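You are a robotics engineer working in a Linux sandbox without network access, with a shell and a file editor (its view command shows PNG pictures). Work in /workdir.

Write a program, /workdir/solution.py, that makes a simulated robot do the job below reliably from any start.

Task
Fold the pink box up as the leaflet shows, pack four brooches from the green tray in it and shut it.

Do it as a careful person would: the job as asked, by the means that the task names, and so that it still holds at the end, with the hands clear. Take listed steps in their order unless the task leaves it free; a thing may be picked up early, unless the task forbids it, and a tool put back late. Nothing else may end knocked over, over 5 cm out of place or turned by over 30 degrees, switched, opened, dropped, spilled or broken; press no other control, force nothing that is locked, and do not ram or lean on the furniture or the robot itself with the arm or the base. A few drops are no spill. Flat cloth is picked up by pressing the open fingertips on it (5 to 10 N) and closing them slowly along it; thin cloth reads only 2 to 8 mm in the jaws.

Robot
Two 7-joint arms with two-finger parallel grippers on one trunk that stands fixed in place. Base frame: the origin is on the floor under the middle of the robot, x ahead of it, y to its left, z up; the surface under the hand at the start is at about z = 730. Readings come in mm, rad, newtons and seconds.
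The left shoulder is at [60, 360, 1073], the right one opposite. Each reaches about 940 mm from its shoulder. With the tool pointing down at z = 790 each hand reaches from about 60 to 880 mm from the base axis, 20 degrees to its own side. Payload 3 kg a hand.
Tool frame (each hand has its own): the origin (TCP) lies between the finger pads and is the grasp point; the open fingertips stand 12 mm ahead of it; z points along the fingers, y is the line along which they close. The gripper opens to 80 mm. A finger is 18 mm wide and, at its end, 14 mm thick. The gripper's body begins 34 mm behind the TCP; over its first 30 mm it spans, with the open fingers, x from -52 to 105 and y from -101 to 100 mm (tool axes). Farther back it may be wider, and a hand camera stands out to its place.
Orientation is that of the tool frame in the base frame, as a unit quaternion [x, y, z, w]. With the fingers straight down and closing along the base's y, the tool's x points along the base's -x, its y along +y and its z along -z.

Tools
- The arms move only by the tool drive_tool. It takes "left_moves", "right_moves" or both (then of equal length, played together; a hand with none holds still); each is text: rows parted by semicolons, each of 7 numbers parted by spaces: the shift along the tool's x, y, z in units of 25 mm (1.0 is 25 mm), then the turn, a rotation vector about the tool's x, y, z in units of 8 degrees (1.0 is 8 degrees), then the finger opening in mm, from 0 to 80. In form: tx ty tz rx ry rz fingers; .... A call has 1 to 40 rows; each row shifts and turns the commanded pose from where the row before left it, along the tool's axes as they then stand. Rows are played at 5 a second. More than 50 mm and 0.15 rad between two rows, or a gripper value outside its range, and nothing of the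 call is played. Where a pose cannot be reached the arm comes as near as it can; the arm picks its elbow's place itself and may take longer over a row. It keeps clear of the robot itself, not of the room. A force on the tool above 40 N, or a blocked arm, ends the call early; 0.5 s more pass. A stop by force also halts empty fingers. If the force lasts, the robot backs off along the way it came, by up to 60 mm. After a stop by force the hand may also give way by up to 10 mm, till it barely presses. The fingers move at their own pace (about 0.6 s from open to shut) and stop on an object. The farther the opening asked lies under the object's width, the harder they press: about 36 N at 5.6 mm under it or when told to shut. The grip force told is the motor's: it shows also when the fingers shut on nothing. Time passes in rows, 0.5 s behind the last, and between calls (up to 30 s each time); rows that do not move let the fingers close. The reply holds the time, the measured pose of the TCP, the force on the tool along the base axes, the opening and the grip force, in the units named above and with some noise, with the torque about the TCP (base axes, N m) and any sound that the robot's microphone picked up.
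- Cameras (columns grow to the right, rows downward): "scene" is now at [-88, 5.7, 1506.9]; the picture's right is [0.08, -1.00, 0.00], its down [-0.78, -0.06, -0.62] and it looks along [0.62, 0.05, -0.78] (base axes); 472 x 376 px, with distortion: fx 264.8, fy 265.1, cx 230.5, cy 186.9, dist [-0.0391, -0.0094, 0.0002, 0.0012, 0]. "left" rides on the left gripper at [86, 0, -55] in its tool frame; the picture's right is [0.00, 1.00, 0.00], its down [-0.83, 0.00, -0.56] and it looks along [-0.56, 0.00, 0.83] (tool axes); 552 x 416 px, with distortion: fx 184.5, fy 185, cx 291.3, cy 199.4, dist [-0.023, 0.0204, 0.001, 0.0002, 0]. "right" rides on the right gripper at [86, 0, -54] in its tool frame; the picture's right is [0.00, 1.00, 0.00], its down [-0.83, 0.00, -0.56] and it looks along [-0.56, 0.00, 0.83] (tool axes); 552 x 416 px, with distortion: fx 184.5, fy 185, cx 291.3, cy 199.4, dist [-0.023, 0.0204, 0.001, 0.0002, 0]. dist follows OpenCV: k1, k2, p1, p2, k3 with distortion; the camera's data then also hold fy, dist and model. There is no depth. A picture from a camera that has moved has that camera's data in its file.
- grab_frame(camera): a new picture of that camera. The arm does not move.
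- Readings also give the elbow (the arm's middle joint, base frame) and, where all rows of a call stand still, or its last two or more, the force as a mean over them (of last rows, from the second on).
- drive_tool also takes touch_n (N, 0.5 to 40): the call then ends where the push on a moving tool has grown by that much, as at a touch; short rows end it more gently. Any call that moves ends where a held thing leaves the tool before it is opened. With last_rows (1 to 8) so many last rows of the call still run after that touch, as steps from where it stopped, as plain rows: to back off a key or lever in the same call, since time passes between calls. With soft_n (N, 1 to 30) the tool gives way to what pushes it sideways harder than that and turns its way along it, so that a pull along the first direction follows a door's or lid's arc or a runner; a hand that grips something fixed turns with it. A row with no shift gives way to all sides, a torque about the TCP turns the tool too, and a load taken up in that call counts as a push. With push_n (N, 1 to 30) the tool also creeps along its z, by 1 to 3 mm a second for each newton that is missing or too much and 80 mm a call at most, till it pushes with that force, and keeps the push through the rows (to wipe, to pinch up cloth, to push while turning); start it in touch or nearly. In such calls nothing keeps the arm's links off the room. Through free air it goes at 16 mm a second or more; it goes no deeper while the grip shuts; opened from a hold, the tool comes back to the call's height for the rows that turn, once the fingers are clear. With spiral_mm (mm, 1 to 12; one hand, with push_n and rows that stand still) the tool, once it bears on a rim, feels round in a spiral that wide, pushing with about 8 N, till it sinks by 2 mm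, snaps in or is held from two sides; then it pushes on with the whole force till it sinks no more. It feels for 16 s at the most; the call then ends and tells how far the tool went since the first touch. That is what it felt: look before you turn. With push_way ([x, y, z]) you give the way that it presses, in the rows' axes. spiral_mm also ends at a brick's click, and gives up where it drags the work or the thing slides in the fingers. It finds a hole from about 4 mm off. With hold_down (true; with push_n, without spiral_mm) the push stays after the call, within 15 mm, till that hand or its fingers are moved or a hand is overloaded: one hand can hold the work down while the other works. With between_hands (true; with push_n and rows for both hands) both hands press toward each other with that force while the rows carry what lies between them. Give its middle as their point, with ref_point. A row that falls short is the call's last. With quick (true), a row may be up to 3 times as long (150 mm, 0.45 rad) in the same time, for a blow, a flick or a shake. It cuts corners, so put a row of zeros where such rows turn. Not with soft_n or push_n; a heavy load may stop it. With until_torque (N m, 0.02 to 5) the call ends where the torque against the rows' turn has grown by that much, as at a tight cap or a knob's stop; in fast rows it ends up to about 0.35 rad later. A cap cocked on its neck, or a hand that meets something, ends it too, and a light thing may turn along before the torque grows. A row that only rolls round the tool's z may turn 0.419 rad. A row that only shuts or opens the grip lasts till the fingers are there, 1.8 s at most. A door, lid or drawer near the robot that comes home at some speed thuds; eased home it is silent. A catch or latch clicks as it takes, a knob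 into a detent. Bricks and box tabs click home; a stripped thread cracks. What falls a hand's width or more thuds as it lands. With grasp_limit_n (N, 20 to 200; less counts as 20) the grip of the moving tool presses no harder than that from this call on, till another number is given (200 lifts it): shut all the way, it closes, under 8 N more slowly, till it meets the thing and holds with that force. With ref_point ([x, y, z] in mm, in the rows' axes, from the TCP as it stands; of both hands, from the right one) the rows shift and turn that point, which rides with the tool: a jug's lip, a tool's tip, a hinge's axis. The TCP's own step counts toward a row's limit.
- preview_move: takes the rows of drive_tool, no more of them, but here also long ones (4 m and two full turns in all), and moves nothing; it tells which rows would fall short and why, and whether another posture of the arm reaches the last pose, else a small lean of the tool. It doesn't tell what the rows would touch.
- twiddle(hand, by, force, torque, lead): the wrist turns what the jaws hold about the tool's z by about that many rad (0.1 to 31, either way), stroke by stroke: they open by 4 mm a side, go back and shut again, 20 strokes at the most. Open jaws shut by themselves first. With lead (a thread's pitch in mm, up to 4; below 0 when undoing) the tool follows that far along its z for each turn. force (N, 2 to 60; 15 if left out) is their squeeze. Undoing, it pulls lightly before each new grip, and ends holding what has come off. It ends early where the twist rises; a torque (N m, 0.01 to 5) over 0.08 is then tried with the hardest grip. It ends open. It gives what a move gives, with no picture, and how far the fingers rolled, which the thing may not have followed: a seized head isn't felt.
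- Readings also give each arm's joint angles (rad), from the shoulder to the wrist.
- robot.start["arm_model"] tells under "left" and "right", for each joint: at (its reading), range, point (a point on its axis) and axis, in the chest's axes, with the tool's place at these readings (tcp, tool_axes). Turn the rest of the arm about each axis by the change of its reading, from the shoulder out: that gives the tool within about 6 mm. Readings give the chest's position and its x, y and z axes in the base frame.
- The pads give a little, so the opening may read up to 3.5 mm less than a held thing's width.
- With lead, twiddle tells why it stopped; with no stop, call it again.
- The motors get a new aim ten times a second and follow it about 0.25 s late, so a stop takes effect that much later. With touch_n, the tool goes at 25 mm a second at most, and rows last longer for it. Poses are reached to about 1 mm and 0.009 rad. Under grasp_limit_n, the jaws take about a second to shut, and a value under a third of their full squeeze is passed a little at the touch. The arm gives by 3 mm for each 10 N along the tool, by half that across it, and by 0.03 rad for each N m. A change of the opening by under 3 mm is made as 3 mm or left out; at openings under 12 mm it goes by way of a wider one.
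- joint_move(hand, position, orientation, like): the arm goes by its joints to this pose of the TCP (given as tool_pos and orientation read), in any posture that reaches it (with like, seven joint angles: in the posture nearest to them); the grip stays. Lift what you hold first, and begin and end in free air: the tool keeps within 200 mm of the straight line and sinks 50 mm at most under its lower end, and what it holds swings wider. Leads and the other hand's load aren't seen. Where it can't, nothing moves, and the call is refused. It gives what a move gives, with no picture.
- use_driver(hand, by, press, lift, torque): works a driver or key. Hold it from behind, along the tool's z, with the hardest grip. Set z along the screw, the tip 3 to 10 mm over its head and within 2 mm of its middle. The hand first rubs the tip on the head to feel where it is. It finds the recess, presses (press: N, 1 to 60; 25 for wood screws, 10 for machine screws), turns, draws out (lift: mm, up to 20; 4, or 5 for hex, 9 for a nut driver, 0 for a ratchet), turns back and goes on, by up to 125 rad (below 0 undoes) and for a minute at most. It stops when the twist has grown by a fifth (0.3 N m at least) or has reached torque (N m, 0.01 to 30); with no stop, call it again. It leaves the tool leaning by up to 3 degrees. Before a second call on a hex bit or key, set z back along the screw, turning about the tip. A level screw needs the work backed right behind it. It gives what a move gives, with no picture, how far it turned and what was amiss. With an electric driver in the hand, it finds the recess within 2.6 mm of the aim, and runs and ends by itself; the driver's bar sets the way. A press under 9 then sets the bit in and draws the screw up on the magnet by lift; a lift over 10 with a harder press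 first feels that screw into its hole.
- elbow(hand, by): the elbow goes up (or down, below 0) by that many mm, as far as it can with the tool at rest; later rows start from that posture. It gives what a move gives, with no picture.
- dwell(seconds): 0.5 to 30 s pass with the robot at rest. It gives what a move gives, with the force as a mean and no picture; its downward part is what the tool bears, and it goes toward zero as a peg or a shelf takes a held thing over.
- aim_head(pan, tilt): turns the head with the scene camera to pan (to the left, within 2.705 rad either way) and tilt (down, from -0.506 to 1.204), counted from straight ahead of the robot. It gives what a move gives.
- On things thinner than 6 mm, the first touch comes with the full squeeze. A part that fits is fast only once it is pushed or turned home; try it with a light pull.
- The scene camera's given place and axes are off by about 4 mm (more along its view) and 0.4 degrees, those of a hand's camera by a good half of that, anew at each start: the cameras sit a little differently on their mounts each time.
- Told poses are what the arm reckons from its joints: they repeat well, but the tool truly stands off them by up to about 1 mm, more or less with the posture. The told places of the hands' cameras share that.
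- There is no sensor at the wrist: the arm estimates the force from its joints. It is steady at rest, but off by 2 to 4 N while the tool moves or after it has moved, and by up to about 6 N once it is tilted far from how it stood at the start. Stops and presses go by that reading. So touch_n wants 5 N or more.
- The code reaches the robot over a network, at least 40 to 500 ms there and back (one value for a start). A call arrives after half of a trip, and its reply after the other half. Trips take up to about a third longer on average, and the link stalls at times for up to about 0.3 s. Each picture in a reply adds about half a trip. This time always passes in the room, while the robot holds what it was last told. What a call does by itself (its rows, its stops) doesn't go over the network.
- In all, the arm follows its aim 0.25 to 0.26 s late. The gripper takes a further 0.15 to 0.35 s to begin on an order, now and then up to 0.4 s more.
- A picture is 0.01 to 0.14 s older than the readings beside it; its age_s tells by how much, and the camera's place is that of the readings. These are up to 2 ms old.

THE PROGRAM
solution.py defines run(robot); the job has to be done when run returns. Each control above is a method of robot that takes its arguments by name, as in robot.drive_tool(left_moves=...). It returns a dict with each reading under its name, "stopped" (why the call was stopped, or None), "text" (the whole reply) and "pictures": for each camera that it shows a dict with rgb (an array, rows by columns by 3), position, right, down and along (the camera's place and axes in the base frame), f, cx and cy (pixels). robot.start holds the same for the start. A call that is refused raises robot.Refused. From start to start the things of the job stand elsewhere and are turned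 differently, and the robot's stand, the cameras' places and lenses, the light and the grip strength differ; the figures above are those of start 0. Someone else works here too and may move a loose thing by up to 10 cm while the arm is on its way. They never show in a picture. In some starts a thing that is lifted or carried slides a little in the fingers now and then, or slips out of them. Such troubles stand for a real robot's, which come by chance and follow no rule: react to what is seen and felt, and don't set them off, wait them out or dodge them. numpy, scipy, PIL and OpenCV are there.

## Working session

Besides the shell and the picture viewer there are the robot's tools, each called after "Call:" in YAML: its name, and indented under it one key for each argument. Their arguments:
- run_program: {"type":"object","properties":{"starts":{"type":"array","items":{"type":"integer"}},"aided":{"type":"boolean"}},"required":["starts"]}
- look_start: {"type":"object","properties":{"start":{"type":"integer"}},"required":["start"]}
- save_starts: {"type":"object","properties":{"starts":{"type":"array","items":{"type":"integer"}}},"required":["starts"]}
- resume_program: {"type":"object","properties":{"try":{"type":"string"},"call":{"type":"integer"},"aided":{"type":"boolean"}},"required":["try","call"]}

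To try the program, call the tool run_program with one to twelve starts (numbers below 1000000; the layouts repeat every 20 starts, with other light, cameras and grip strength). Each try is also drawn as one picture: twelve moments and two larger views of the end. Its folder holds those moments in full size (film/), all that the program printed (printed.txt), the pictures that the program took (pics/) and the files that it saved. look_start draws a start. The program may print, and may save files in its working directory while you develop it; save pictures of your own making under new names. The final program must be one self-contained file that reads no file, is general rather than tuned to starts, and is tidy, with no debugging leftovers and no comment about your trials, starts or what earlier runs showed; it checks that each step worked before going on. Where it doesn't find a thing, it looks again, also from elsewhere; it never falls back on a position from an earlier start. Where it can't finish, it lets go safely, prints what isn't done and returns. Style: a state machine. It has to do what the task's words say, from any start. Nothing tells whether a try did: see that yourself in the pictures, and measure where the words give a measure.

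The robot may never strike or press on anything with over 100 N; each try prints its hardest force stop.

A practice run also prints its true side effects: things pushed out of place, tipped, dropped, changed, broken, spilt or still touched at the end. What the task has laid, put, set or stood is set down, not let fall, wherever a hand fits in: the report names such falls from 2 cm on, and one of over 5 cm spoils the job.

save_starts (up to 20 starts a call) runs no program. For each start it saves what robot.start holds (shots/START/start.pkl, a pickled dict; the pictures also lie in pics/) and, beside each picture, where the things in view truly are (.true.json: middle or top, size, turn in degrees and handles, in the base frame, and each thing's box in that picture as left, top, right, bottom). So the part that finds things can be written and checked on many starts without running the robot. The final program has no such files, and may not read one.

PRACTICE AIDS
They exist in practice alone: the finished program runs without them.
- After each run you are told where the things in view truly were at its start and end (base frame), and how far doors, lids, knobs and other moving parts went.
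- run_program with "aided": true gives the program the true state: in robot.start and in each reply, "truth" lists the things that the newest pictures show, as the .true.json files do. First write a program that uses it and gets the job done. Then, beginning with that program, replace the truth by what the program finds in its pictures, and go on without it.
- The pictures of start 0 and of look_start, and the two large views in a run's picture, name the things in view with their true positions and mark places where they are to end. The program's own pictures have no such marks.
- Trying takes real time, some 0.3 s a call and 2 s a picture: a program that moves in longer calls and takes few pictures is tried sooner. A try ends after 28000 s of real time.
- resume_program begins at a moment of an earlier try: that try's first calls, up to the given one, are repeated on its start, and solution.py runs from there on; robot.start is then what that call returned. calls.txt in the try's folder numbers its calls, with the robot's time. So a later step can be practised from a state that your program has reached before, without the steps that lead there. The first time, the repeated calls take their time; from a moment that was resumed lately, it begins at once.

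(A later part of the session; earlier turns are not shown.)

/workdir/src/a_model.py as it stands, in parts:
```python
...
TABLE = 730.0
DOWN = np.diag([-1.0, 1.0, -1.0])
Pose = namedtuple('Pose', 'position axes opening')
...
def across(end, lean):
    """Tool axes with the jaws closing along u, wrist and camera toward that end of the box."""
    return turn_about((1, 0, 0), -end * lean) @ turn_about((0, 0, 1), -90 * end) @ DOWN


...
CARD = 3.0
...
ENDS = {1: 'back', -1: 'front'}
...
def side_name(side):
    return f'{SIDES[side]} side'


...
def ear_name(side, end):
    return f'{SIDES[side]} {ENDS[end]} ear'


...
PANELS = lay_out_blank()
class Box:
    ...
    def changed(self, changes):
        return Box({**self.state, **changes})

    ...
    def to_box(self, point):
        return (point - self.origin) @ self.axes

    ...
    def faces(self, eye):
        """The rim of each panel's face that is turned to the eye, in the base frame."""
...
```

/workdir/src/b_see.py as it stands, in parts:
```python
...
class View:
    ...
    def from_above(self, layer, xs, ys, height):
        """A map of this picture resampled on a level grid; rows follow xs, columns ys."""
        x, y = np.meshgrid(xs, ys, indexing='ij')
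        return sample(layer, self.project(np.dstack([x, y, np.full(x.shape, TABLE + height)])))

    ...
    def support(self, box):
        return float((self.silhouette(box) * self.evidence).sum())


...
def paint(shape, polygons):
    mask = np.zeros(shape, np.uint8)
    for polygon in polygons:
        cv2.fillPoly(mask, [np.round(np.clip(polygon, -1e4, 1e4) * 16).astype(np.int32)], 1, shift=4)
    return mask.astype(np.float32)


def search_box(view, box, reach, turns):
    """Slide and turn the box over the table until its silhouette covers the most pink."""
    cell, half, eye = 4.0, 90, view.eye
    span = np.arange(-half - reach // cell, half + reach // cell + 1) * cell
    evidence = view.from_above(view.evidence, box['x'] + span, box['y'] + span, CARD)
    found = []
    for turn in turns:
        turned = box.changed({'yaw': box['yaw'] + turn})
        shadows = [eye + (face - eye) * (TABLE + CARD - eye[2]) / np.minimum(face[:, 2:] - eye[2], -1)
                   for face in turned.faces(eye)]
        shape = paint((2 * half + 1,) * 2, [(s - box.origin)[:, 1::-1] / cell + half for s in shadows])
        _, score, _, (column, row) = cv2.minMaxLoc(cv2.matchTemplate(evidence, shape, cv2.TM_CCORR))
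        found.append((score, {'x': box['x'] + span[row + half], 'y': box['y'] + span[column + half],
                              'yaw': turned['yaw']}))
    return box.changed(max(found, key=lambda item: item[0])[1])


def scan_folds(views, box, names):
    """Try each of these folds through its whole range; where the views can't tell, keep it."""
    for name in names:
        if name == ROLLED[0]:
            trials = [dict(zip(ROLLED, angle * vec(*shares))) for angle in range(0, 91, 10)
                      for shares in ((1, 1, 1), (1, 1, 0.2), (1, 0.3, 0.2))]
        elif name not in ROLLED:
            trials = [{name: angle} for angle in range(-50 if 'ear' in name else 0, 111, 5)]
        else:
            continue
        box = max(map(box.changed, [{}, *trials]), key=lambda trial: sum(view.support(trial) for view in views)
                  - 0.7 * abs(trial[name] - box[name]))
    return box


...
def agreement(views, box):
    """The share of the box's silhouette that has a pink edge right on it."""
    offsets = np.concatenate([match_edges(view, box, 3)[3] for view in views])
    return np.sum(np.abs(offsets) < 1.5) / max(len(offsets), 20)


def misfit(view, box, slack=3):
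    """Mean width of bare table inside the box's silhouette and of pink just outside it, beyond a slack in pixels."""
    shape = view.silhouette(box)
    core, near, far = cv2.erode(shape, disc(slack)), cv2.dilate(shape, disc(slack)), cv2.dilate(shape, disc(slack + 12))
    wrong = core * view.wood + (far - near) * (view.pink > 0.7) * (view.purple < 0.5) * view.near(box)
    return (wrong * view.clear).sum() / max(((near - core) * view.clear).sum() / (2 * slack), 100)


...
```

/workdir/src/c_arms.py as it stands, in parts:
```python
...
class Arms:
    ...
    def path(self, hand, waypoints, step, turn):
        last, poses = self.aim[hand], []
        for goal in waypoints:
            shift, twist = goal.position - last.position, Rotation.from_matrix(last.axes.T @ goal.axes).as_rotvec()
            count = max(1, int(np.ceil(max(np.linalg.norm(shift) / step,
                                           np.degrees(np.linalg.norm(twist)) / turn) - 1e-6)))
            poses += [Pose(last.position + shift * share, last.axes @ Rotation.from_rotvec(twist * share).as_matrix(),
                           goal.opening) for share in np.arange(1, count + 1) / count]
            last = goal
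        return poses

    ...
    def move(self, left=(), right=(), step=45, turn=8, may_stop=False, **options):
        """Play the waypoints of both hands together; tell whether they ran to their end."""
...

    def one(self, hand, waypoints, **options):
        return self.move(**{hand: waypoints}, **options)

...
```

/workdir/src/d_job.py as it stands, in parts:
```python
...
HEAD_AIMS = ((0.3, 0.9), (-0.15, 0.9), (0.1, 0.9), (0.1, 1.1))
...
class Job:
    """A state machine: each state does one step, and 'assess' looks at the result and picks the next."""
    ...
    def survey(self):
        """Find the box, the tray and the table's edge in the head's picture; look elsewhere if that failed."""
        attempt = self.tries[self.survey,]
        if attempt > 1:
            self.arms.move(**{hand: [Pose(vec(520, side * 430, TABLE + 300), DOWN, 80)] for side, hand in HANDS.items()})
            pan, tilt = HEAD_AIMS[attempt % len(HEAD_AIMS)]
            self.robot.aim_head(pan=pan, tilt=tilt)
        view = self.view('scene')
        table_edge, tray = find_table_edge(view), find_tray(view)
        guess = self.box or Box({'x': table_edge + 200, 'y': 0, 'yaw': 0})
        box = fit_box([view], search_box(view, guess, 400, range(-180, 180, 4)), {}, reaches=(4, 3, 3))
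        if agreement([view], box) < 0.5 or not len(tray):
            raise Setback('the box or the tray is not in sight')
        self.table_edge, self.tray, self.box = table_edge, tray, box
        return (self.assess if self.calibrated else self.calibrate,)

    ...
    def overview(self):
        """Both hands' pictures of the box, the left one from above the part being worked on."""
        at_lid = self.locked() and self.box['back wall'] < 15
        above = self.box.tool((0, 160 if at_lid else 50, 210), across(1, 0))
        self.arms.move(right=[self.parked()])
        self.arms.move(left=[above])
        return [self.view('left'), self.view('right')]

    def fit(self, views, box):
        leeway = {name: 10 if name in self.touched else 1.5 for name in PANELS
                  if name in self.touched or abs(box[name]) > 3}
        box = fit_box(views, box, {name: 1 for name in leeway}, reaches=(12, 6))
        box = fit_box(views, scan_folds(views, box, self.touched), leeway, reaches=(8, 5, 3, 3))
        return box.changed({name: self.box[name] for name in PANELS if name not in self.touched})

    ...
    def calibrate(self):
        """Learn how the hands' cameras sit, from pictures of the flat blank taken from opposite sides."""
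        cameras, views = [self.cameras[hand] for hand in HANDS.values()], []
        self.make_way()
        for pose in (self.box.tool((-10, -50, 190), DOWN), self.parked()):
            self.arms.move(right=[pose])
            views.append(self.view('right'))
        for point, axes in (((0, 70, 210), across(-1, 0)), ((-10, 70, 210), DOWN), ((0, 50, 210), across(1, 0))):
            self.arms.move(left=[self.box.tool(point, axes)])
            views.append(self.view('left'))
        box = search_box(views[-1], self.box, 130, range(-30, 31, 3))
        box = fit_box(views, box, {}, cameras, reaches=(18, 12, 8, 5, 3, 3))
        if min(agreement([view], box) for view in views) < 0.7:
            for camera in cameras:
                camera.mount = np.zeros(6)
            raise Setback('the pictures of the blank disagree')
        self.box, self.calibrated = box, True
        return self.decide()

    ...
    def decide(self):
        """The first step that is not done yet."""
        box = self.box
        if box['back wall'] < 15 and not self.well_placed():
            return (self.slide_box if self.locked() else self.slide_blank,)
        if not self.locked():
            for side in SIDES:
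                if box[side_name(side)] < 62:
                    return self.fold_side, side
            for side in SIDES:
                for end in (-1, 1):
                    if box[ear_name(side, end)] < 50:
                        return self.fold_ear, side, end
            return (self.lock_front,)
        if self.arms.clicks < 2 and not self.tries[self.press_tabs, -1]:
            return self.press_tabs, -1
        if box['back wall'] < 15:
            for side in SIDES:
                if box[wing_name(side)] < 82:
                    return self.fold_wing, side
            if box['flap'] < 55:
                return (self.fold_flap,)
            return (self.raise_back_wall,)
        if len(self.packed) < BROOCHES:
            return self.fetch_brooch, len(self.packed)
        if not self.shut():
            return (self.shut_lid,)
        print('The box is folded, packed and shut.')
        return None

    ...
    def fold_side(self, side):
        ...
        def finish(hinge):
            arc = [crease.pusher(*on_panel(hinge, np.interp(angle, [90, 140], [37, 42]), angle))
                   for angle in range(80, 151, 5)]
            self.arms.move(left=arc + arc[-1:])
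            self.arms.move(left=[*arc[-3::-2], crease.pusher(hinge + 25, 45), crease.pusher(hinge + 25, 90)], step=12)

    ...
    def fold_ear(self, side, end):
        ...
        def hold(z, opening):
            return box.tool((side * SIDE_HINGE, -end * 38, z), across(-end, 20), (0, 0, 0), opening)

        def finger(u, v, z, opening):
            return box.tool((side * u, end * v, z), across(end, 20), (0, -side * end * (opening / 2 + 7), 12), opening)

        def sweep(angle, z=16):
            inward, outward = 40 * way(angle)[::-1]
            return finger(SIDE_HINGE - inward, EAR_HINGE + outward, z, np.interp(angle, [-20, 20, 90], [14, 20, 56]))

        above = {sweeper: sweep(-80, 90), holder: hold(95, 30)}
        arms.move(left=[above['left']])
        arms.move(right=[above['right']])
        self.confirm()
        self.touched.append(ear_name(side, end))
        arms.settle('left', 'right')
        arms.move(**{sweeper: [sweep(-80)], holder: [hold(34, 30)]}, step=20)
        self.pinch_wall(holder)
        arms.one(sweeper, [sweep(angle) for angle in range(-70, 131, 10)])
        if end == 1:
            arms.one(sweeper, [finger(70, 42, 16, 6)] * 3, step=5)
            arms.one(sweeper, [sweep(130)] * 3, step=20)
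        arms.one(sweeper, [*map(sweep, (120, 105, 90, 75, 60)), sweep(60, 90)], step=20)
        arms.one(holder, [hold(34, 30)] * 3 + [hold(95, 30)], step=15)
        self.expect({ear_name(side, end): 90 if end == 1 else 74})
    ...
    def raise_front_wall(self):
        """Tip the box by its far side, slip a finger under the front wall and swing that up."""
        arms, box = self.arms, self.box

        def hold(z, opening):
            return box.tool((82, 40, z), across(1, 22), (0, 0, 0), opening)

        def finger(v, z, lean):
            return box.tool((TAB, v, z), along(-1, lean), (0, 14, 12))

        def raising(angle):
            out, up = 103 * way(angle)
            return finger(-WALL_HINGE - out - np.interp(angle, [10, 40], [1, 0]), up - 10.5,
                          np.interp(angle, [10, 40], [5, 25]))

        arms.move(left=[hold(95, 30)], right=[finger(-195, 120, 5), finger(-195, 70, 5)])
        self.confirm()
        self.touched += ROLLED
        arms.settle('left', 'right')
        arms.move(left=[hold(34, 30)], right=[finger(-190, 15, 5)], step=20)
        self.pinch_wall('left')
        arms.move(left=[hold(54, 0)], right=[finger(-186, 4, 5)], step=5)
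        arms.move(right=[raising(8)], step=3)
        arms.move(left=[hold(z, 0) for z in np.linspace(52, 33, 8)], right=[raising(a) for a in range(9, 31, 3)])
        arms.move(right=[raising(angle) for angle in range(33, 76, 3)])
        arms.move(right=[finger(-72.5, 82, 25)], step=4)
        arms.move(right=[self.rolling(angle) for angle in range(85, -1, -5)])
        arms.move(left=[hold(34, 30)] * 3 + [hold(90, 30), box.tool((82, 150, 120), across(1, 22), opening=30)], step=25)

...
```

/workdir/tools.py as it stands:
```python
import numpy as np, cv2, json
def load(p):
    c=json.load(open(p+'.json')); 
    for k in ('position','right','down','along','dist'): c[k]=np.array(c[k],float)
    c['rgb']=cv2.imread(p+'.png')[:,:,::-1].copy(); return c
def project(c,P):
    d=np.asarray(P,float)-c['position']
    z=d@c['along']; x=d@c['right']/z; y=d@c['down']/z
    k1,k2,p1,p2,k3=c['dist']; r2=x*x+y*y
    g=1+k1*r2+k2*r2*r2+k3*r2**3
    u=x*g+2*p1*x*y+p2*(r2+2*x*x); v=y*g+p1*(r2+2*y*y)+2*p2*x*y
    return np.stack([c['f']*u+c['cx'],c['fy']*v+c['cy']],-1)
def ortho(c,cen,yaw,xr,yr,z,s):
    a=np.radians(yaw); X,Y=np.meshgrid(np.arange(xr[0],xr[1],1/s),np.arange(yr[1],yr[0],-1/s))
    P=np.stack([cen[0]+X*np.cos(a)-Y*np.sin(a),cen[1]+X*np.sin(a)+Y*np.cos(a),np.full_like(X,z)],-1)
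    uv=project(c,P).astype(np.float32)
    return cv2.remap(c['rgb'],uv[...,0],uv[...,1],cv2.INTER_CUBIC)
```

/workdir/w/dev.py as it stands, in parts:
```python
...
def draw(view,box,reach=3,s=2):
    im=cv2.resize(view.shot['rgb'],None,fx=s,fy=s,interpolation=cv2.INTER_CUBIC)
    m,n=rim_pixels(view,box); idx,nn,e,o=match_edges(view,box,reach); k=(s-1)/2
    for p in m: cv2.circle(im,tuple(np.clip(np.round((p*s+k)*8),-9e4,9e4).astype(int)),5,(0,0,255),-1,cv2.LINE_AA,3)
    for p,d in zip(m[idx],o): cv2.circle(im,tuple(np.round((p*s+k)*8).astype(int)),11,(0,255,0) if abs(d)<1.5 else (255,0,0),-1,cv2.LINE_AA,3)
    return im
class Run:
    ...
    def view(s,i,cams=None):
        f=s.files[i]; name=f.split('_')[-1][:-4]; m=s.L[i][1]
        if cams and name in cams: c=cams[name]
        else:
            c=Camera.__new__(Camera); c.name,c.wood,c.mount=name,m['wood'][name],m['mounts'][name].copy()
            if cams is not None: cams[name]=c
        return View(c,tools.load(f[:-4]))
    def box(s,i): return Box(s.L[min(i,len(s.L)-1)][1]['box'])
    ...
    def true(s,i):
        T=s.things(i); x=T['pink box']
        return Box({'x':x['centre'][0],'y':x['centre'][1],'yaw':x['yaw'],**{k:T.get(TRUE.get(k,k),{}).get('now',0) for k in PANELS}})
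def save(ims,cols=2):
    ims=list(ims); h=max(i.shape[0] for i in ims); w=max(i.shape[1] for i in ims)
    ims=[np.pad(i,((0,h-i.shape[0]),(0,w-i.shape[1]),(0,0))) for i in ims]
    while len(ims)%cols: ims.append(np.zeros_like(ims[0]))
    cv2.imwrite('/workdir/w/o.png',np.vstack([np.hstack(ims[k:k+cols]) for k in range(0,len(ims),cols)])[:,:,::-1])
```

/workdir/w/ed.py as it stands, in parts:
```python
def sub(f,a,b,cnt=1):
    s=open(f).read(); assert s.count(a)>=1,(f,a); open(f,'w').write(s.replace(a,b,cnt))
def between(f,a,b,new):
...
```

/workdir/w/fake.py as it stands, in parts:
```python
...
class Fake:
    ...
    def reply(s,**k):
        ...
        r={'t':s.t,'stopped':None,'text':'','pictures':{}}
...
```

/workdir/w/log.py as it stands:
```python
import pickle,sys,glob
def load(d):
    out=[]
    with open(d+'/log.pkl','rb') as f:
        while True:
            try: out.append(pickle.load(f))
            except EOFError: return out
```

```bash
cd /workdir/w; python3 tr.py 058_start1 10 56 lr fs ns; grep -h '^\[' ../runs/05[0-4]*/printed.txt | cut -c1-200 | head -50
```

```text
11 l [0.1 49.5 209.6] F[0.3 0.3 1.9] o0.0 r [-20.6 -200.3 159.8] F[1.2 -0.4 -0.1] o0.0 | 1 -0 -0 -0 -0  
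12 pic
13 l [0.2 181.0 74.5] F[0.0 0.0 2.8] o0.0 r [-0.1 -142.8 73.7] F[0.6 -0.9 -0.4] o0.0 | 0 1 -1 -0 -0  
14 pic
15 l [0.8 181.3 15.2] F[-0.0 -0.3 2.4] o0.0 r [-0.2 -141.9 14.0] F[-0.1 0.1 -0.2] o0.0 | 0 1 -1 -0 -0  
16 l [-0.3 181.2 6.7] F[-1.6 -4.9 15.7] o0.0 r [0.0 -141.1 7.2] F[-0.6 0.3 6.8] o0.0 | 0 1 -1 -0 -0  
17 l [-117.7 97.0 6.6] F[-0.6 4.3 12.3] o0.0 r [-53.1 -220.3 7.2] F[-0.1 4.4 8.2] o0.0 | -61 -61 6 -0 -0  
18 l [-1.3 182.0 97.6] F[-0.5 -0.5 0.3] o0.0 r [-0.1 -142.6 97.7] F[0.8 0.5 -1.1] o0.0 | 24 18 -5 -0 -0  
19 l [-1.0 181.9 97.2] F[0.4 -1.6 1.9] o0.0 r [-19.8 -200.2 160.4] F[0.6 -0.4 -0.7] o0.0 | 24 18 -5 -0 0  
20 l [-0.9 50.2 209.1] F[-0.9 -0.7 1.7] o0.0 r [-20.2 -200.5 159.8] F[0.9 -0.6 -0.1] o0.0 | 24 18 -5 0 0  
21 pic
22 pic
23 l [-1.0 182.2 72.8] F[0.2 -1.0 2.9] o0.0 r [-0.5 -142.5 73.1] F[-0.2 -0.4 -0.8] o0.0 | 1 2 0 0 0  
24 pic
25 l [-0.8 181.8 13.4] F[-0.4 -0.0 3.0] o0.0 r [0.2 -142.7 15.0] F[-0.2 0.9 -1.3] o0.0 | 1 2 0 0 0  
26 l [0.2 182.0 6.7] F[-3.5 -1.6 13.4] o0.0 r [-0.2 -141.4 7.0] F[-0.0 -2.0 8.7] o0.0 | 1 2 0 0 0  
27 l [-38.2 165.9 6.7] F[-1.8 5.1 9.0] o0.0 r [-9.0 -157.0 7.1] F[0.8 2.6 7.8] o0.0 | -15 -11 3 0 0  
28 l [-0.1 181.8 97.7] F[-0.1 -0.5 0.7] o0.0 r [-0.3 -141.8 97.2] F[0.9 -0.3 -1.0] o0.0 | 7 6 -2 0 0  
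29 l [0.3 181.7 97.9] F[0.2 -1.6 1.8] o0.0 r [-20.0 -200.0 159.9] F[1.4 0.2 -0.9] o0.0 | 7 6 -2 0 0  
30 l [-0.8 49.9 208.9] F[0.5 -0.3 1.1] o0.0 r [-19.8 -199.7 159.9] F[-0.8 0.2 0.0] o0.0 | 7 6 -2 0 0  
31 pic
32 pic
33 l [81.3 16.6 83.4] F[-1.3 -0.7 1.3] o0.0 r [-20.3 -199.7 159.9] F[0.6 -0.4 0.5] o0.0 | 0 1 0 0 0  
34 pic
35 l [81.7 16.5 13.8] F[-0.5 0.2 2.3] o0.0 r [-20.4 -199.8 159.8] F[1.5 -0.4 -0.1] o0.0 | 0 1 0 0 0  
36 l [81.3 16.4 6.6] F[-2.2 -2.0 11.8] o0.0 r [-20.4 -199.8 159.9] F[1.7 -0.4 -0.3] o0.0 | 0 1 0 0 0  
37 l [152.8 16.8 11.5] F[0.6 0.0 1.6] o0.0 r [-20.3 -199.7 159.9] F[1.2 -0.3 -0.1] o0.0 | 0 1 0 0 0  
38 l [152.9 17.0 12.0] F[0.3 -0.2 0.5] o0.0 r [-29.1 -41.1 16.0] F[0.3 -1.0 0.7] o0.0 | 0 1 0 0 0  
39 l [152.7 17.0 12.2] F[0.2 -0.1 0.5] o0.0 r [-27.5 -41.2 6.3] F[-4.5 -4.7 21.1] o0.0 | 1 3 0 0 0  
40 l [150.7 16.4 4.6] F[0.6 -0.7 3.1] o0.0 r [-27.4 -41.1 6.4] F[-4.4 -4.6 20.5] o0.0 | 1 3 0 0 0  
41 l [148.5 16.4 4.7] F[0.3 -0.6 2.2] o0.0 r [-27.4 -41.1 6.4] F[-4.6 -4.6 21.1] o0.0 | 1 3 0 0 0  
42 l [146.9 17.2 4.0] F[0.0 -0.3 1.7] o0.0 r [-27.3 -41.0 6.4] F[-4.1 -4.5 20.6] o0.0 | 1 3 0 0 0  
43 l [144.7 17.5 5.2] F[0.3 0.6 1.1] o0.0 r [-27.3 -41.0 6.4] F[-4.0 -4.5 20.4] o0.0 | 1 3 0 0 0  
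44 l [144.3 16.7 4.6] F[2.1 -0.1 1.3] o0.0 r [-27.3 -41.0 6.4] F[-3.9 -4.4 20.5] o0.0 | 1 3 0 0 0  
45 l [143.5 18.1 4.9] F[5.6 0.4 1.5] o0.0 r [-27.1 -40.5 6.4] F[-3.4 -3.8 20.2] o0.0 | 1 3 0 0 0  
46 l [123.4 18.8 42.5] F[6.5 1.6 3.4] o0.0 r [-27.2 -40.2 6.5] F[-3.3 -2.9 19.6] o0.0 | -0 3 0 52 0  
47 l [160.8 17.6 33.4] F[-0.9 -0.3 1.4] o0.0 r [-27.2 -40.2 6.5] F[-3.4 -3.4 20.0] o0.0 | -0 3 0 22 0  
48 l [142.1 48.1 7.8] F[1.6 -0.1 1.9] o0.0 r [-27.1 -40.2 6.5] F[-3.0 -2.3 19.6] o0.0 | -0 3 0 22 0  
49 l [110.7 47.4 36.8] F[2.8 -1.6 0.0] o0.0 r [-27.0 -40.0 6.5] F[-2.6 -2.0 19.6] o0.0 | -0 3 1 71 0  
50 l [60.9 47.2 30.5] F[5.3 -2.1 10.6] o0.0 r [-27.3 -39.5 6.5] F[-2.5 -0.4 19.1] o0.0 | -1 4 1 141 0  
51 l [118.4 46.8 93.8] F[0.3 -1.2 1.2] o0.0 r [-27.2 -39.5 6.5] F[-2.7 -0.8 18.9] o0.0 | -1 4 1 72 0  
52 l [118.8 46.9 93.3] F[-0.5 -0.4 1.6] o0.0 r [-26.4 -42.9 108.0] F[0.7 -0.2 -1.6] o0.0 | -1 2 1 72 0  
53 l [118.6 46.9 93.3] F[-0.7 0.1 1.8] o0.0 r [-19.1 -200.2 159.9] F[0.9 -0.9 -0.6] o0.0 | -1 2 1 72 0  
54 l [0.2 50.0 209.5] F[0.9 -0.1 1.0] o0.0 r [-18.1 -200.2 159.7] F[0.4 0.0 -0.1] o0.0 | -1 2 1 72 0  
55 pic
56 pic
57 l [-80.7 16.4 83.0] F[-1.6 -1.3 1.6] o0.0 r [-18.1 -200.3 159.7] F[0.9 -0.1 -0.7] o0.0 | 1 1 -0 72 0  
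[9 t14] slide_blank m0.0 a0.98 true 668 213 y11 err -0.3 -1.4 -0.1 |
[23 t39] slide_blank m0.0 a0.91 true 549 197 y3 err 0.0 -2.1 0.1 |
[33 t53] fold_side 1 m0.0 a0.92 true 538 170 y1 err -1.0 -1.5 0.2 |
[9 t17] slide_blank m0.0 a0.93 true 504 180 y26 err -1.5 -1.1 0.4 |
[19 t37] slide_blank m0.0 a0.89 true 467 167 y8 err -2.4 -0.6 -0.1 |
[29 t52] slide_blank m0.0 a0.89 true 453 164 y4 err -2.1 -0.9 -0.3 |
[39 t67] fold_side 1 m0.0 a0.89 true 446 163 y2 err -1.5 -0.9 -0.1 |
[9 t16] slide_blank m0.0 a0.92 true 504 180 y26 err -1.4 -1.2 0.5 |
[19 t33] slide_blank m0.0 a0.90 true 465 174 y8 err -2.6 -1.2 0.3 |
[29 t48] slide_blank m0.0 a0.88 true 453 166 y3 err -2.1 -0.8 0.2 |
[39 t62] fold_side 1 m0.0 a0.89 true 446 163 y1 err -2.2 -0.8 0.3 |
[63 t110] fold_side -1 m0.0 a0.89 true 441 166 y6 err -2.6 -1.2 -0.2 | fs 76/79 fbe -11/-10 ffe -10/-10
[93 t168] slide_blank m0.0 a0.94 true 482 163 y-4 err -1.9 -0.6 0.3 | fs 77/78 fbe -9/-10 ffe -10/-10 ns 76/76
[103 t182] slide_blank m0.0 a0.95 true 476 164 y-4 err -1.7 -0.1 0.2 | fs 77/78 fbe -9/-10 ffe -10/-10 ns 77/76
[113 t198] fold_ear 1 -1 m0.0 a0.94 true 462 164 y-3 err -2.1 -0.3 0.4 | fs 77/78 fbe -9/-10 ffe -10/-10 ns 77/76
[125 t224] fold_ear 1 1 m0.0 a0.89 true 461 164 y-2 err -1.3 -0.4 -0.5 | fs 79/79 fbe -9/-10 ffe 82/75 ns 76/75
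[139 t252] fold_ear -1 -1 m0.0 a0.88 true 460 164 y-2 err -1.6 0.0 -0.6 | fs 80/79 fbe 90/91 ffe 82/75 ns 75/75
[151 t276] fold_ear -1 1 m0.0 a0.85 true 459 164 y-3 err -1.1 -0.0 0.3 | fs 79/79 fbe 90/90 ffe 82/75 ns 77/76 nfe 77/76
[165 t306] lock_front m0.0 a0.90 true 457 164 y-3 err -1.1 -0.0 0.3 | fs 78/79 fbe 90/90 ffe 82/75 ns 78/76 nbe 91/91 nfe 77/76
[5 t309] lock_front m0.0 a0.90 true 457 164 y-3 err -1.3 -0.4 0.4 | fs 79/79 fbe 90/90 ffe 82/75 ns 77/76 nbe 91/91 nfe 77/76
[12 t323] lock_front m0.0 a0.91 true 457 164 y-3 err -1.4 -0.1 0.4 | fs 79/79 fbe 90/90 ffe 82/75 ns 77/76 nbe 91/91 nfe 77/76
[19 t336] lock_front m0.0 a0.91 true 457 164 y-3 err -1.4 -0.1 0.3 | fs 79/79 fbe 90/90 ffe 82/75 ns 77/76 nbe 91/91 nfe 77/76
[26 t350] lock_front m0.0 a0.89 true 457 164 y-3 err -1.4 -0.3 0.4 | fs 79/79 fbe 90/90 ffe 82/75 ns 77/76 nbe 91/91 nfe 77/76
[33 t363] lock_front m0.0 a0.90 true 457 164 y-3 err -1.6 -0.4 0.4 | fs 79/79 fbe 90/90 ffe 82/75 ns 77/76 nbe 91/91 nfe 77/76
[40 t376] lock_front m0.0 a0.90 true 457 164 y-3 err -1.3 -0.1 0.3 | fs 79/79 fbe 90/90 ffe 82/75 ns 77/76 nbe 91/91 nfe 77/76
[5 t309] lock_front m0.0 a0.88 true 457 164 y-3 err -1.5 -0.2 0.4 | fs 79/79 fbe 90/90 ffe 82/75 ns 77/76 nbe 91/91 nfe 77/76
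[29 t364] slide_box m0.0 a0.88 true 456 164 y-3 err -1.7 0.1 0.1 | fw 88/89 wt 90/87 iw 90/92 fs 89/89 fbe 90/90 ffe 90/90 ns 89/89 nbe 91/90 nfe 90/90
[41 t386] fold_wing 1 m0.0 a0.85 true 439 91 y0 err -1.7 0.0 0.1 | fw 88/89 wt 90/86 iw 90/93 fs 89/89 fbe 90/90 ffe 90/90 ns 89/89 nbe 91/90 nfe 90/90
[64 t434] fold_wing -1 m0.0 a0.86 true 441 92 y1 err -1.9 -0.1 -0.1 | fw 88/89 wt 90/86 iw 90/93 fs 89/89 fw 90/90 fbe 90/90 ffe 90/90 ns 89/89 nbe 91/90 nfe 90/90
[90 t484] fold_flap m0.0 a0.94 true 442 92 y0 err -2.3 0.2 -0.0 | fw 88/89 wt 90/86 iw 90/93 fs 89/89 fw 90/90 fbe 90/89 ffe 90/90 ns 89/89 nw 91/90 nbe 91/90 nfe 90/90
[113 t533] raise_back_wall m0.0 a0.94 true 442 92 y0 err -1.9 0.3 -0.3 | fw 88/89 wt 90/86 iw 90/93 flap 74/72 fs 89/89 fw 90/90 fbe 90/89 ffe 90/90 ns 89/89 nw 91/90 nbe 91/90 nfe 90/90
[128 t570] fetch_brooch 0 m0.0 a0.94 true 442 93 y-1 err -2.4 -0.4 0.4 | fw 88/89 wt 90/85 iw 90/94 bw 39/90 lid -3/0 flap 74/71 fs 89/89 fw 90/90 fbe 90/90 ffe 90/90 ns 89/89 nw 91/90 nbe 91/90 nfe 9
```

```bash
cd /workdir/w; python3 tr.py 051_start5 39 63 lr fs ns;  python3 tr.py 054_start5 0 32 lr fw wt iw fs ns ffe nfe; cat dev.py
```

```text
40 l [81.6 16.8 82.3] F[-0.3 -0.6 -0.8] o0.0 r [-21.2 -200.8 160.7] F[-1.4 -0.7 -1.3] o0.0 | 2 1 -0 0 0  
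41 pic
42 l [81.6 16.8 12.5] F[0.4 0.6 -0.7] o0.0 r [-21.2 -200.9 160.9] F[-0.8 0.2 -1.3] o0.0 | 2 1 -0 0 0  
43 l [81.2 17.4 6.9] F[-0.9 -0.8 9.0] o0.0 r [-21.1 -200.8 160.9] F[-0.6 0.2 -1.4] o0.0 | 2 1 -0 0 0  
44 l [152.5 16.9 11.0] F[-1.4 0.6 0.0] o0.0 r [-21.0 -200.8 160.8] F[-0.4 -0.6 -0.9] o0.0 | 2 1 -0 0 0  
45 l [152.5 17.1 11.3] F[-1.5 0.3 -0.5] o0.0 r [-28.0 -42.3 16.8] F[-1.8 -1.3 0.8] o0.0 | 2 1 -0 0 0  
46 l [152.2 17.1 11.5] F[-1.4 0.2 -0.4] o0.0 r [-27.9 -42.4 5.7] F[-6.7 -4.9 21.4] o0.0 | 2 1 -0 0 0  
47 l [151.0 16.4 5.2] F[-1.8 0.6 -0.3] o0.0 r [-27.8 -42.3 5.8] F[-6.6 -5.0 21.3] o0.0 | 2 1 -0 0 0  
48 l [148.8 16.7 4.8] F[0.4 0.1 -1.1] o0.0 r [-27.7 -42.3 5.8] F[-6.4 -4.5 21.0] o0.0 | 2 1 -0 0 0  
49 l [146.9 16.4 5.2] F[0.7 0.4 -1.7] o0.0 r [-27.7 -42.3 5.8] F[-6.3 -4.6 21.0] o0.0 | 2 1 -0 0 0  
50 l [146.1 16.6 5.4] F[4.6 0.4 -1.1] o0.0 r [-27.6 -42.2 5.8] F[-6.2 -4.3 21.1] o0.0 | 2 1 -0 0 0  
51 l [145.4 17.3 5.4] F[6.9 0.9 -1.9] o0.0 r [-27.6 -42.1 5.8] F[-6.3 -4.0 21.0] o0.0 | 2 1 -0 0 0  
52 l [125.4 19.1 43.1] F[7.8 3.3 -0.2] o0.0 r [-27.7 -41.3 5.8] F[-6.3 -3.2 20.9] o0.0 | 1 2 1 52 0  
53 l [162.7 17.4 33.3] F[-0.9 0.3 -0.6] o0.0 r [-27.6 -41.3 5.8] F[-6.4 -3.1 20.9] o0.0 | 1 2 1 22 0  
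54 l [143.5 47.4 7.5] F[1.2 -0.2 -0.9] o0.0 r [-27.5 -41.2 5.9] F[-5.4 -2.9 20.3] o0.0 | 1 2 1 22 0  
55 l [112.5 47.4 36.8] F[4.5 1.9 -2.3] o0.0 r [-27.5 -41.1 5.9] F[-5.4 -1.9 20.6] o0.0 | 1 2 1 71 0  
56 l [49.8 48.1 34.8] F[10.0 1.9 4.3] o0.0 r [-28.5 -40.3 5.9] F[-6.6 -0.4 20.5] o0.0 | -3 5 5 142 0  
57 l [48.0 48.1 31.3] F[4.2 1.1 12.0] o0.0 r [-28.4 -40.3 5.9] F[-6.5 -0.2 20.3] o0.0 | -3 5 5 146 0  
58 l [97.4 46.9 93.3] F[0.6 -0.0 -3.0] o0.0 r [-28.1 -40.4 5.9] F[-6.2 -0.5 20.5] o0.0 | -3 5 5 79 0  
59 l [97.8 47.0 92.8] F[0.5 -0.4 -2.1] o0.0 r [-27.2 -43.6 108.0] F[-1.7 -0.9 0.2] o0.0 | -3 4 5 79 0  
60 l [97.7 46.9 92.9] F[-1.0 -1.1 -0.4] o0.0 r [-19.0 -201.1 159.7] F[-0.3 1.7 0.0] o0.0 | -3 4 5 79 0  
61 l [2.2 50.5 209.1] F[0.9 -0.0 -0.7] o0.0 r [-19.2 -201.1 159.8] F[-0.4 -0.7 -0.1] o0.0 | -3 4 5 79 0  
62 pic
63 pic
64 l [-80.1 16.5 83.2] F[-0.6 0.9 -1.0] o0.0 r [-19.3 -200.8 160.0] F[-0.8 0.2 -0.1] o0.0 | 3 1 0 79 0  
1 pic
2 l [-0.9 52.1 210.0] F[0.6 1.0 -1.7] o0.0 r [-20.4 -200.4 159.8] F[0.4 -0.6 -2.3] o0.0 | -1 -0 -0 0 -0 0 79 0 75 76 76  
3 l [0.3 49.3 210.1] F[1.1 2.3 -1.0] o0.0 r [-20.5 -200.2 159.8] F[0.3 -0.4 -2.2] o0.0 | -1 -0 -0 0 -0 0 79 0 75 76 76  
4 pic
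5 pic
6 l [82.5 35.1 83.7] F[-1.7 0.5 -1.5] o29.9 r [41.8 -208.8 68.8] F[-0.3 -0.0 -2.4] o0.0 | 1 0 -0 0 -0 0 79 0 75 76 76  
7 pic
8 l [81.9 35.7 22.8] F[0.6 0.3 -0.4] o29.9 r [42.3 -203.7 14.3] F[0.0 -1.0 -0.5] o0.0 | 1 0 -0 0 -0 0 79 0 75 76 76  
9 l [81.8 35.8 23.0] F[1.1 0.3 -0.2] o2.6 r [42.3 -203.8 14.3] F[-0.1 -0.8 -0.7] o0.0 | 0 0 1 0 -0 0 90 0 75 76 76  
10 l [81.4 35.8 42.6] F[-0.1 1.2 -2.5] o2.6 r [42.2 -199.7 3.1] F[-0.7 -1.5 -0.7] o0.0 | 1 0 1 0 -0 0 84 0 75 76 76  
11 l [81.5 36.2 42.6] F[-0.3 2.4 -2.0] o2.6 r [42.0 -188.6 2.7] F[-0.9 -1.9 -1.4] o0.0 | 0 0 -0 0 -0 0 84 0 75 76 76  
12 l [82.2 35.4 23.3] F[-0.6 2.0 3.7] o2.6 r [42.1 -175.1 36.5] F[0.2 -3.0 -2.4] o0.0 | 0 -1 1 15 12 10 88 0 75 76 76  
13 l [82.0 35.9 22.8] F[0.4 3.3 4.6] o2.6 r [42.6 -111.0 83.9] F[0.0 -3.3 -1.7] o0.0 | 0 0 1 60 19 9 90 0 88 76 79  
14 l [81.9 35.8 22.8] F[0.6 2.8 4.4] o2.6 r [43.0 -85.3 77.1] F[2.0 -2.0 0.1] o0.0 | 0 0 -0 82 14 5 90 0 89 76 87  
15 l [82.1 36.6 23.0] F[-0.1 3.9 3.0] o2.6 r [43.3 -54.9 48.5] F[-0.1 -0.6 4.9] o36.7 | 0 1 -0 91 73 12 90 0 90 85 110  
16 l [81.3 150.1 120.2] F[-0.6 -0.1 -1.3] o29.6 r [43.1 -54.6 47.2] F[-0.6 -0.3 1.8] o39.8 | 0 1 -0 90 76 10 89 0 90 86 109  
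17 l [81.2 149.8 120.1] F[0.7 -0.3 -0.9] o29.6 r [43.6 -53.6 35.1] F[0.1 -1.5 4.6] o37.2 | 0 1 -0 90 98 14 90 0 90 91 95  
18 l [81.2 149.8 120.0] F[0.7 -0.2 -0.8] o29.6 r [43.3 -56.8 19.6] F[1.8 -1.2 4.3] o30.7 | 0 1 -0 90 98 47 90 0 90 91 92  
19 l [81.2 149.8 120.0] F[0.9 -0.4 -0.7] o29.6 r [42.7 -65.6 18.8] F[0.5 1.9 4.3] o19.2 | 1 -2 1 89 88 74 89 0 90 89 90  
20 l [81.1 149.9 120.1] F[0.7 -0.2 -0.7] o29.6 r [43.0 -61.4 13.0] F[1.7 -0.7 2.0] o23.1 | 0 0 -0 89 92 69 89 0 90 89 90  
21 l [81.2 149.9 120.0] F[0.7 -0.3 -0.7] o29.6 r [43.1 -67.5 12.1] F[-1.6 -1.4 4.8] o9.1 | 0 1 -0 90 74 106 88 0 90 88 90  
22 l [81.3 149.9 119.9] F[0.8 -0.5 -0.6] o29.6 r [42.8 -68.4 75.4] F[-0.2 -0.4 -0.2] o40.0 | 0 0 -0 90 76 103 88 0 90 88 90  
23 l [81.1 149.8 120.1] F[0.3 -0.2 -0.6] o29.6 r [43.3 -66.0 58.7] F[-0.2 0.4 -0.5] o0.0 | 0 0 -0 90 76 103 88 0 90 88 90  
24 l [80.9 149.8 120.3] F[0.2 -0.1 -0.6] o29.6 r [43.3 -64.8 52.0] F[-3.1 -2.8 19.5] o0.0 | 0 0 -0 91 86 94 89 0 91 89 91  clickclick
25 l [81.3 149.9 119.9] F[-0.1 -0.2 -0.6] o29.6 r [42.8 -66.4 110.0] F[0.7 0.3 -1.6] o0.0 | 0 0 -0 89 87 92 89 0 90 89 90  
26 l [81.2 150.0 120.0] F[-0.1 1.7 -0.7] o29.6 r [-20.0 -200.0 160.4] F[-1.2 0.2 -1.1] o0.0 | 0 0 -0 89 87 92 89 0 90 89 90  
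27 l [0.1 159.9 210.2] F[1.1 1.2 -0.8] o0.0 r [-19.2 -200.0 160.2] F[-0.2 -0.2 -2.5] o0.0 | 0 0 -0 89 87 92 89 0 90 89 90  
28 pic
29 pic
30 l [-1.2 300.3 210.2] F[1.3 0.2 0.1] o0.0 r [-16.9 -200.6 160.3] F[-0.2 0.6 -1.4] o0.0 | 2 -0 -0 89 87 92 89 0 90 89 90  
31 l [-0.8 299.9 210.0] F[1.9 0.5 -0.4] o0.0 r [1.5 -68.0 82.6] F[0.9 0.2 0.0] o29.9 | 2 -0 -0 89 87 92 89 0 90 89 90  
32 pic
33 l [-0.9 299.8 210.1] F[1.7 0.9 0.0] o0.0 r [-0.5 -67.8 22.4] F[-0.0 -1.8 0.2] o29.9 | 2 -0 -0 89 87 92 89 0 90 89 90  
import sys,time,pickle,glob,json; sys.path[:0]=['/workdir','/workdir/w']
exec(''.join(open('/workdir/src/'+f).read() for f in ('a_model.py','b_see.py','c_arms.py','d_job.py')))
from log import load
import tools
np.set_printoptions(precision=1,suppress=True,linewidth=200)
TRUE = {'far side': 'right side', 'near side': 'left side', 'far front ear': 'right front ear', 'far back ear': 'right back ear',
        'near front ear': 'left front ear', 'near back ear': 'left back ear', 'far wing': 'right lid wing', 'near wing': 'left lid wing','flap': 'lid flap'}
def rundir(r): return sorted(glob.glob('/workdir/runs/%s*'%r))[0]
def draw(view,box,reach=3,s=2):
    im=cv2.resize(view.shot['rgb'],None,fx=s,fy=s,interpolation=cv2.INTER_CUBIC)
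    m,n=rim_pixels(view,box); idx,nn,e,o=match_edges(view,box,reach); k=(s-1)/2
    for p in m: cv2.circle(im,tuple(np.clip(np.round((p*s+k)*8),-9e4,9e4).astype(int)),5,(0,0,255),-1,cv2.LINE_AA,3)
    for p,d in zip(m[idx],o): cv2.circle(im,tuple(np.round((p*s+k)*8).astype(int)),11,(0,255,0) if abs(d)<1.5 else (255,0,0),-1,cv2.LINE_AA,3)
    return im
class Run:
    def __init__(s,r):
        s.d=rundir(r); s.L=load(s.d); fs=sorted(f for f in glob.glob(s.d+'/pics/*.png') if '/000_' not in f)
        s.grabs=[i for i,(a,m) in enumerate(s.L) if m['call']=='grab_frame']
        s.files=dict(zip(s.grabs,fs[len(fs)-len(s.grabs):]))
    def view(s,i,cams=None):
        f=s.files[i]; name=f.split('_')[-1][:-4]; m=s.L[i][1]
        if cams and name in cams: c=cams[name]
        else:
            c=Camera.__new__(Camera); c.name,c.wood,c.mount=name,m['wood'][name],m['mounts'][name].copy()
            if cams is not None: cams[name]=c
        return View(c,tools.load(f[:-4]))
    def box(s,i): return Box(s.L[min(i,len(s.L)-1)][1]['box'])
    def things(s,i):
        T={}
        for a,m in s.L[:i+1]:
            for x in a.get('truth') or []: T[x['name'].replace('pink box ','')]=x
        return T
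    def true(s,i):
        T=s.things(i); x=T['pink box']
        return Box({'x':x['centre'][0],'y':x['centre'][1],'yaw':x['yaw'],**{k:T.get(TRUE.get(k,k),{}).get('now',0) for k in PANELS}})
def save(ims,cols=2):
    ims=list(ims); h=max(i.shape[0] for i in ims); w=max(i.shape[1] for i in ims)
    ims=[np.pad(i,((0,h-i.shape[0]),(0,w-i.shape[1]),(0,0))) for i in ims]
    while len(ims)%cols: ims.append(np.zeros_like(ims[0]))
    cv2.imwrite('/workdir/w/o.png',np.vstack([np.hstack(ims[k:k+cols]) for k in range(0,len(ims),cols)])[:,:,::-1])
```

```bash
cd /workdir/w; cat > lc.py <<'E'
from dev import *
R=Run(sys.argv[1]); i=int(sys.argv[2])-1
cams={}; views=[R.view(i,cams),R.view(i+1,cams)]
J=Job.__new__(Job); J.box=R.box(i); J.touched=R.L[i][1]['touched']; T=R.true(i)
def show(tag,b): print(tag,'err',T.to_box(b.origin)[:2],'%.1f'%(b['yaw']-T['yaw']),'m%.2f a%.2f %.2f'%(misfit(views[0],b),agreement(views[:1],b),agreement(views[1:],b)),'sup %.0f'%sum(v.support(b) for v in views),{k:(round(b[k]),round(T[k])) for k in J.touched})
print(J.touched); show('true',T)
b=J.fit(views,J.box); show('fit',b); ims=[draw(v,b,s=1) for v in views]
for _ in range(2):
    s=search_box(views[0],b,130,range(-30,31,3)); show('search',s); b=J.fit(views,s); show('fit',b)
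save(ims+[draw(v,b,s=1) for v in views])
E
python3 lc.py 058_start1 178
```

```text
['front wall', 'wall top', 'inner wall']
true err [0. 0.] 0.0 m0.00 a0.80 0.92 sup 35512 {'front wall': (51, 51), 'wall top': (48, 48), 'inner wall': (2, 2)}
fit err [ -0.5 -50.2] 0.2 m5.70 a0.47 0.13 sup 29075 {'front wall': (81, 51), 'wall top': (92, 48), 'inner wall': (90, 2)}
search err [ -0.5 -46.2] 0.2 m5.26 a0.30 0.13 sup 29600 {'front wall': (81, 51), 'wall top': (92, 48), 'inner wall': (90, 2)}
fit err [ -0.5 -50.2] 0.4 m5.63 a0.48 0.12 sup 29106 {'front wall': (81, 51), 'wall top': (95, 48), 'inner wall': (90, 2)}
search err [ -4.5 -46.2] -2.6 m5.32 a0.20 0.01 sup 29470 {'front wall': (81, 51), 'wall top': (95, 48), 'inner wall': (90, 2)}
fit err [ -1.2 -50.5] -0.1 m5.60 a0.45 0.09 sup 29097 {'front wall': (88, 51), 'wall top': (28, 48), 'inner wall': (19, 2)}
```

View /workdir/w/o.png

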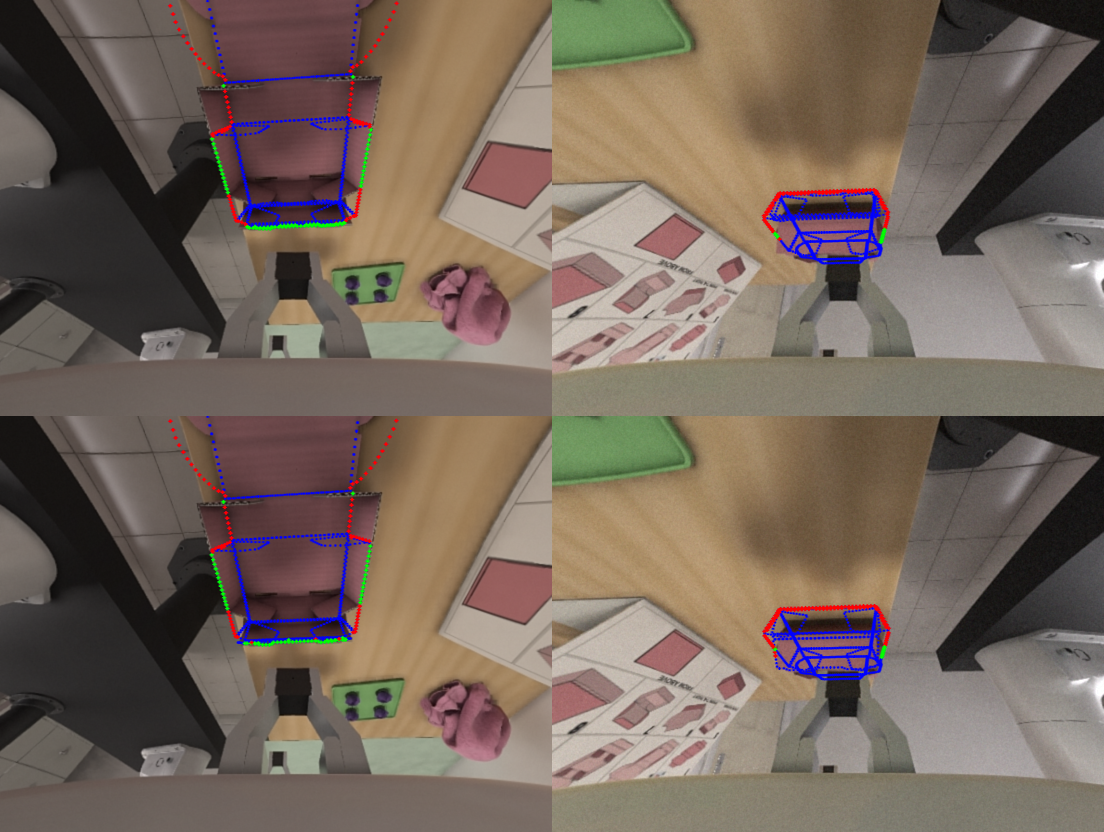

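```bash
cd /workdir; cat w/ed.py; cat > /tmp/e1.py <<'E'
import sys; sys.path.insert(0,'/workdir/w')
from ed import *
# big wrist turns go by way of DOWN
sub(C,'''        last, poses = self.aim[hand], []
        for goal in waypoints:
''','''        last, poses, first = self.aim[hand], [], waypoints[0]
        if last.axes[:, 0] @ first.axes[:, 0] < -0.5:  # a half turn goes through the middle of the wrist's range
            waypoints = [Pose((last.position + first.position) / 2, DOWN, first.opening), *waypoints]
        for goal in waypoints:
''')
sub(C,'''    def one(self''','''    def raise_elbow(self):
        """Work near the left shoulder lets that elbow drift inward, in front of the head."""
        if self.reply['left_elbow'][1] < 280:
            try:
                self.reply = self.robot.elbow(hand='left', by=150)
            except self.robot.Refused as refusal:
                print(f'the elbow stays where it is ({refusal})')

    def one(self''')
sub(D,'''        self.arms.move(left=[above])
''','''        self.arms.move(left=[above])
        self.arms.raise_elbow()
''')
sub(D,'''            pan, tilt = HEAD_AIMS''','''            self.arms.raise_elbow()
            pan, tilt = HEAD_AIMS''')
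sub(D,'for angle in range(80, 151, 5)]','for angle in range(80, 166, 5)]')
s=open(D).read()
s=s.replace('hold(95, 30)','hold(95, 44)').replace('hold(34, 30)','hold(34, 44)').replace('hold(90, 30)','hold(90, 44)').replace('across(1, 22), opening=30)','across(1, 22), opening=44)')
open(D,'w').write(s)
sub(D,'''                if box[side_name(side)] < 62:
''','''                ears_in = max(box[ear_name(side, end)] for end in ENDS) > 20
                if box[side_name(side)] < 75 - 3 * self.tries[self.fold_side, side] and not ears_in:
''')
between(B,'def search_box','def scan_folds','''def search_box(views, box, reach, turns, unsure=()):
    """Slide and turn the box over the table until its panels, but for the unsure ones, cover the most pink."""
    cell, half = 4.0, 90
    span = np.arange(-half - reach // cell, half + reach // cell + 1) * cell
    maps = [view.from_above(view.evidence, box['x'] + span, box['y'] + span, CARD) for view in views]
    found = []
    for turn in turns:
        turned, scores = box.changed({'yaw': box['yaw'] + turn}), 0
        for view, evidence in zip(views, maps):
            eye = view.eye
            shadows = [eye + (face - eye) * (TABLE + CARD - eye[2]) / np.minimum(face[:, 2:] - eye[2], -1)
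                       for name, face in zip(PANELS, turned.faces(eye)) if name not in unsure]
            shape = paint((2 * half + 1,) * 2, [(s - box.origin)[:, 1::-1] / cell + half for s in shadows])
            scores = scores + cv2.matchTemplate(evidence, shape, cv2.TM_CCORR)
        _, score, _, (column, row) = cv2.minMaxLoc(scores)
        found.append((score, {'x': box['x'] + span[row + half], 'y': box['y'] + span[column + half],
                              'yaw': turned['yaw']}))
    return box.changed(max(found, key=lambda item: item[0])[1])


''')
sub(D,'search_box(view, guess','search_box([view], guess')
sub(D,'search_box(views[-1], self.box','search_box(views[-1:], self.box')
E
python3 /tmp/e1.py; grep -n "search_box" src/*.py
```

```text
def sub(f,a,b,cnt=1):
    s=open(f).read(); assert s.count(a)>=1,(f,a); open(f,'w').write(s.replace(a,b,cnt))
def between(f,a,b,new):
    s=open(f).read(); i=s.index(a); j=s.index(b,i); open(f,'w').write(s[:i]+new+s[j:])
A,B,C,D,Z=['/workdir/src/'+x for x in ('a_model.py','b_see.py','c_arms.py','d_job.py','z_dev.py')]
src/b_see.py:92:def search_box(views, box, reach, turns, unsure=()):
src/d_job.py:73:        box = fit_box([view], search_box([view], guess, 400, range(-180, 180, 4)), {}, reaches=(4, 3, 3))
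src/d_job.py:108:                    box = self.fit(views, search_box(views[0], box, 130, range(-30, 31, 3)))
src/d_job.py:133:        box = search_box(views[-1:], self.box, 130, range(-30, 31, 3))
```

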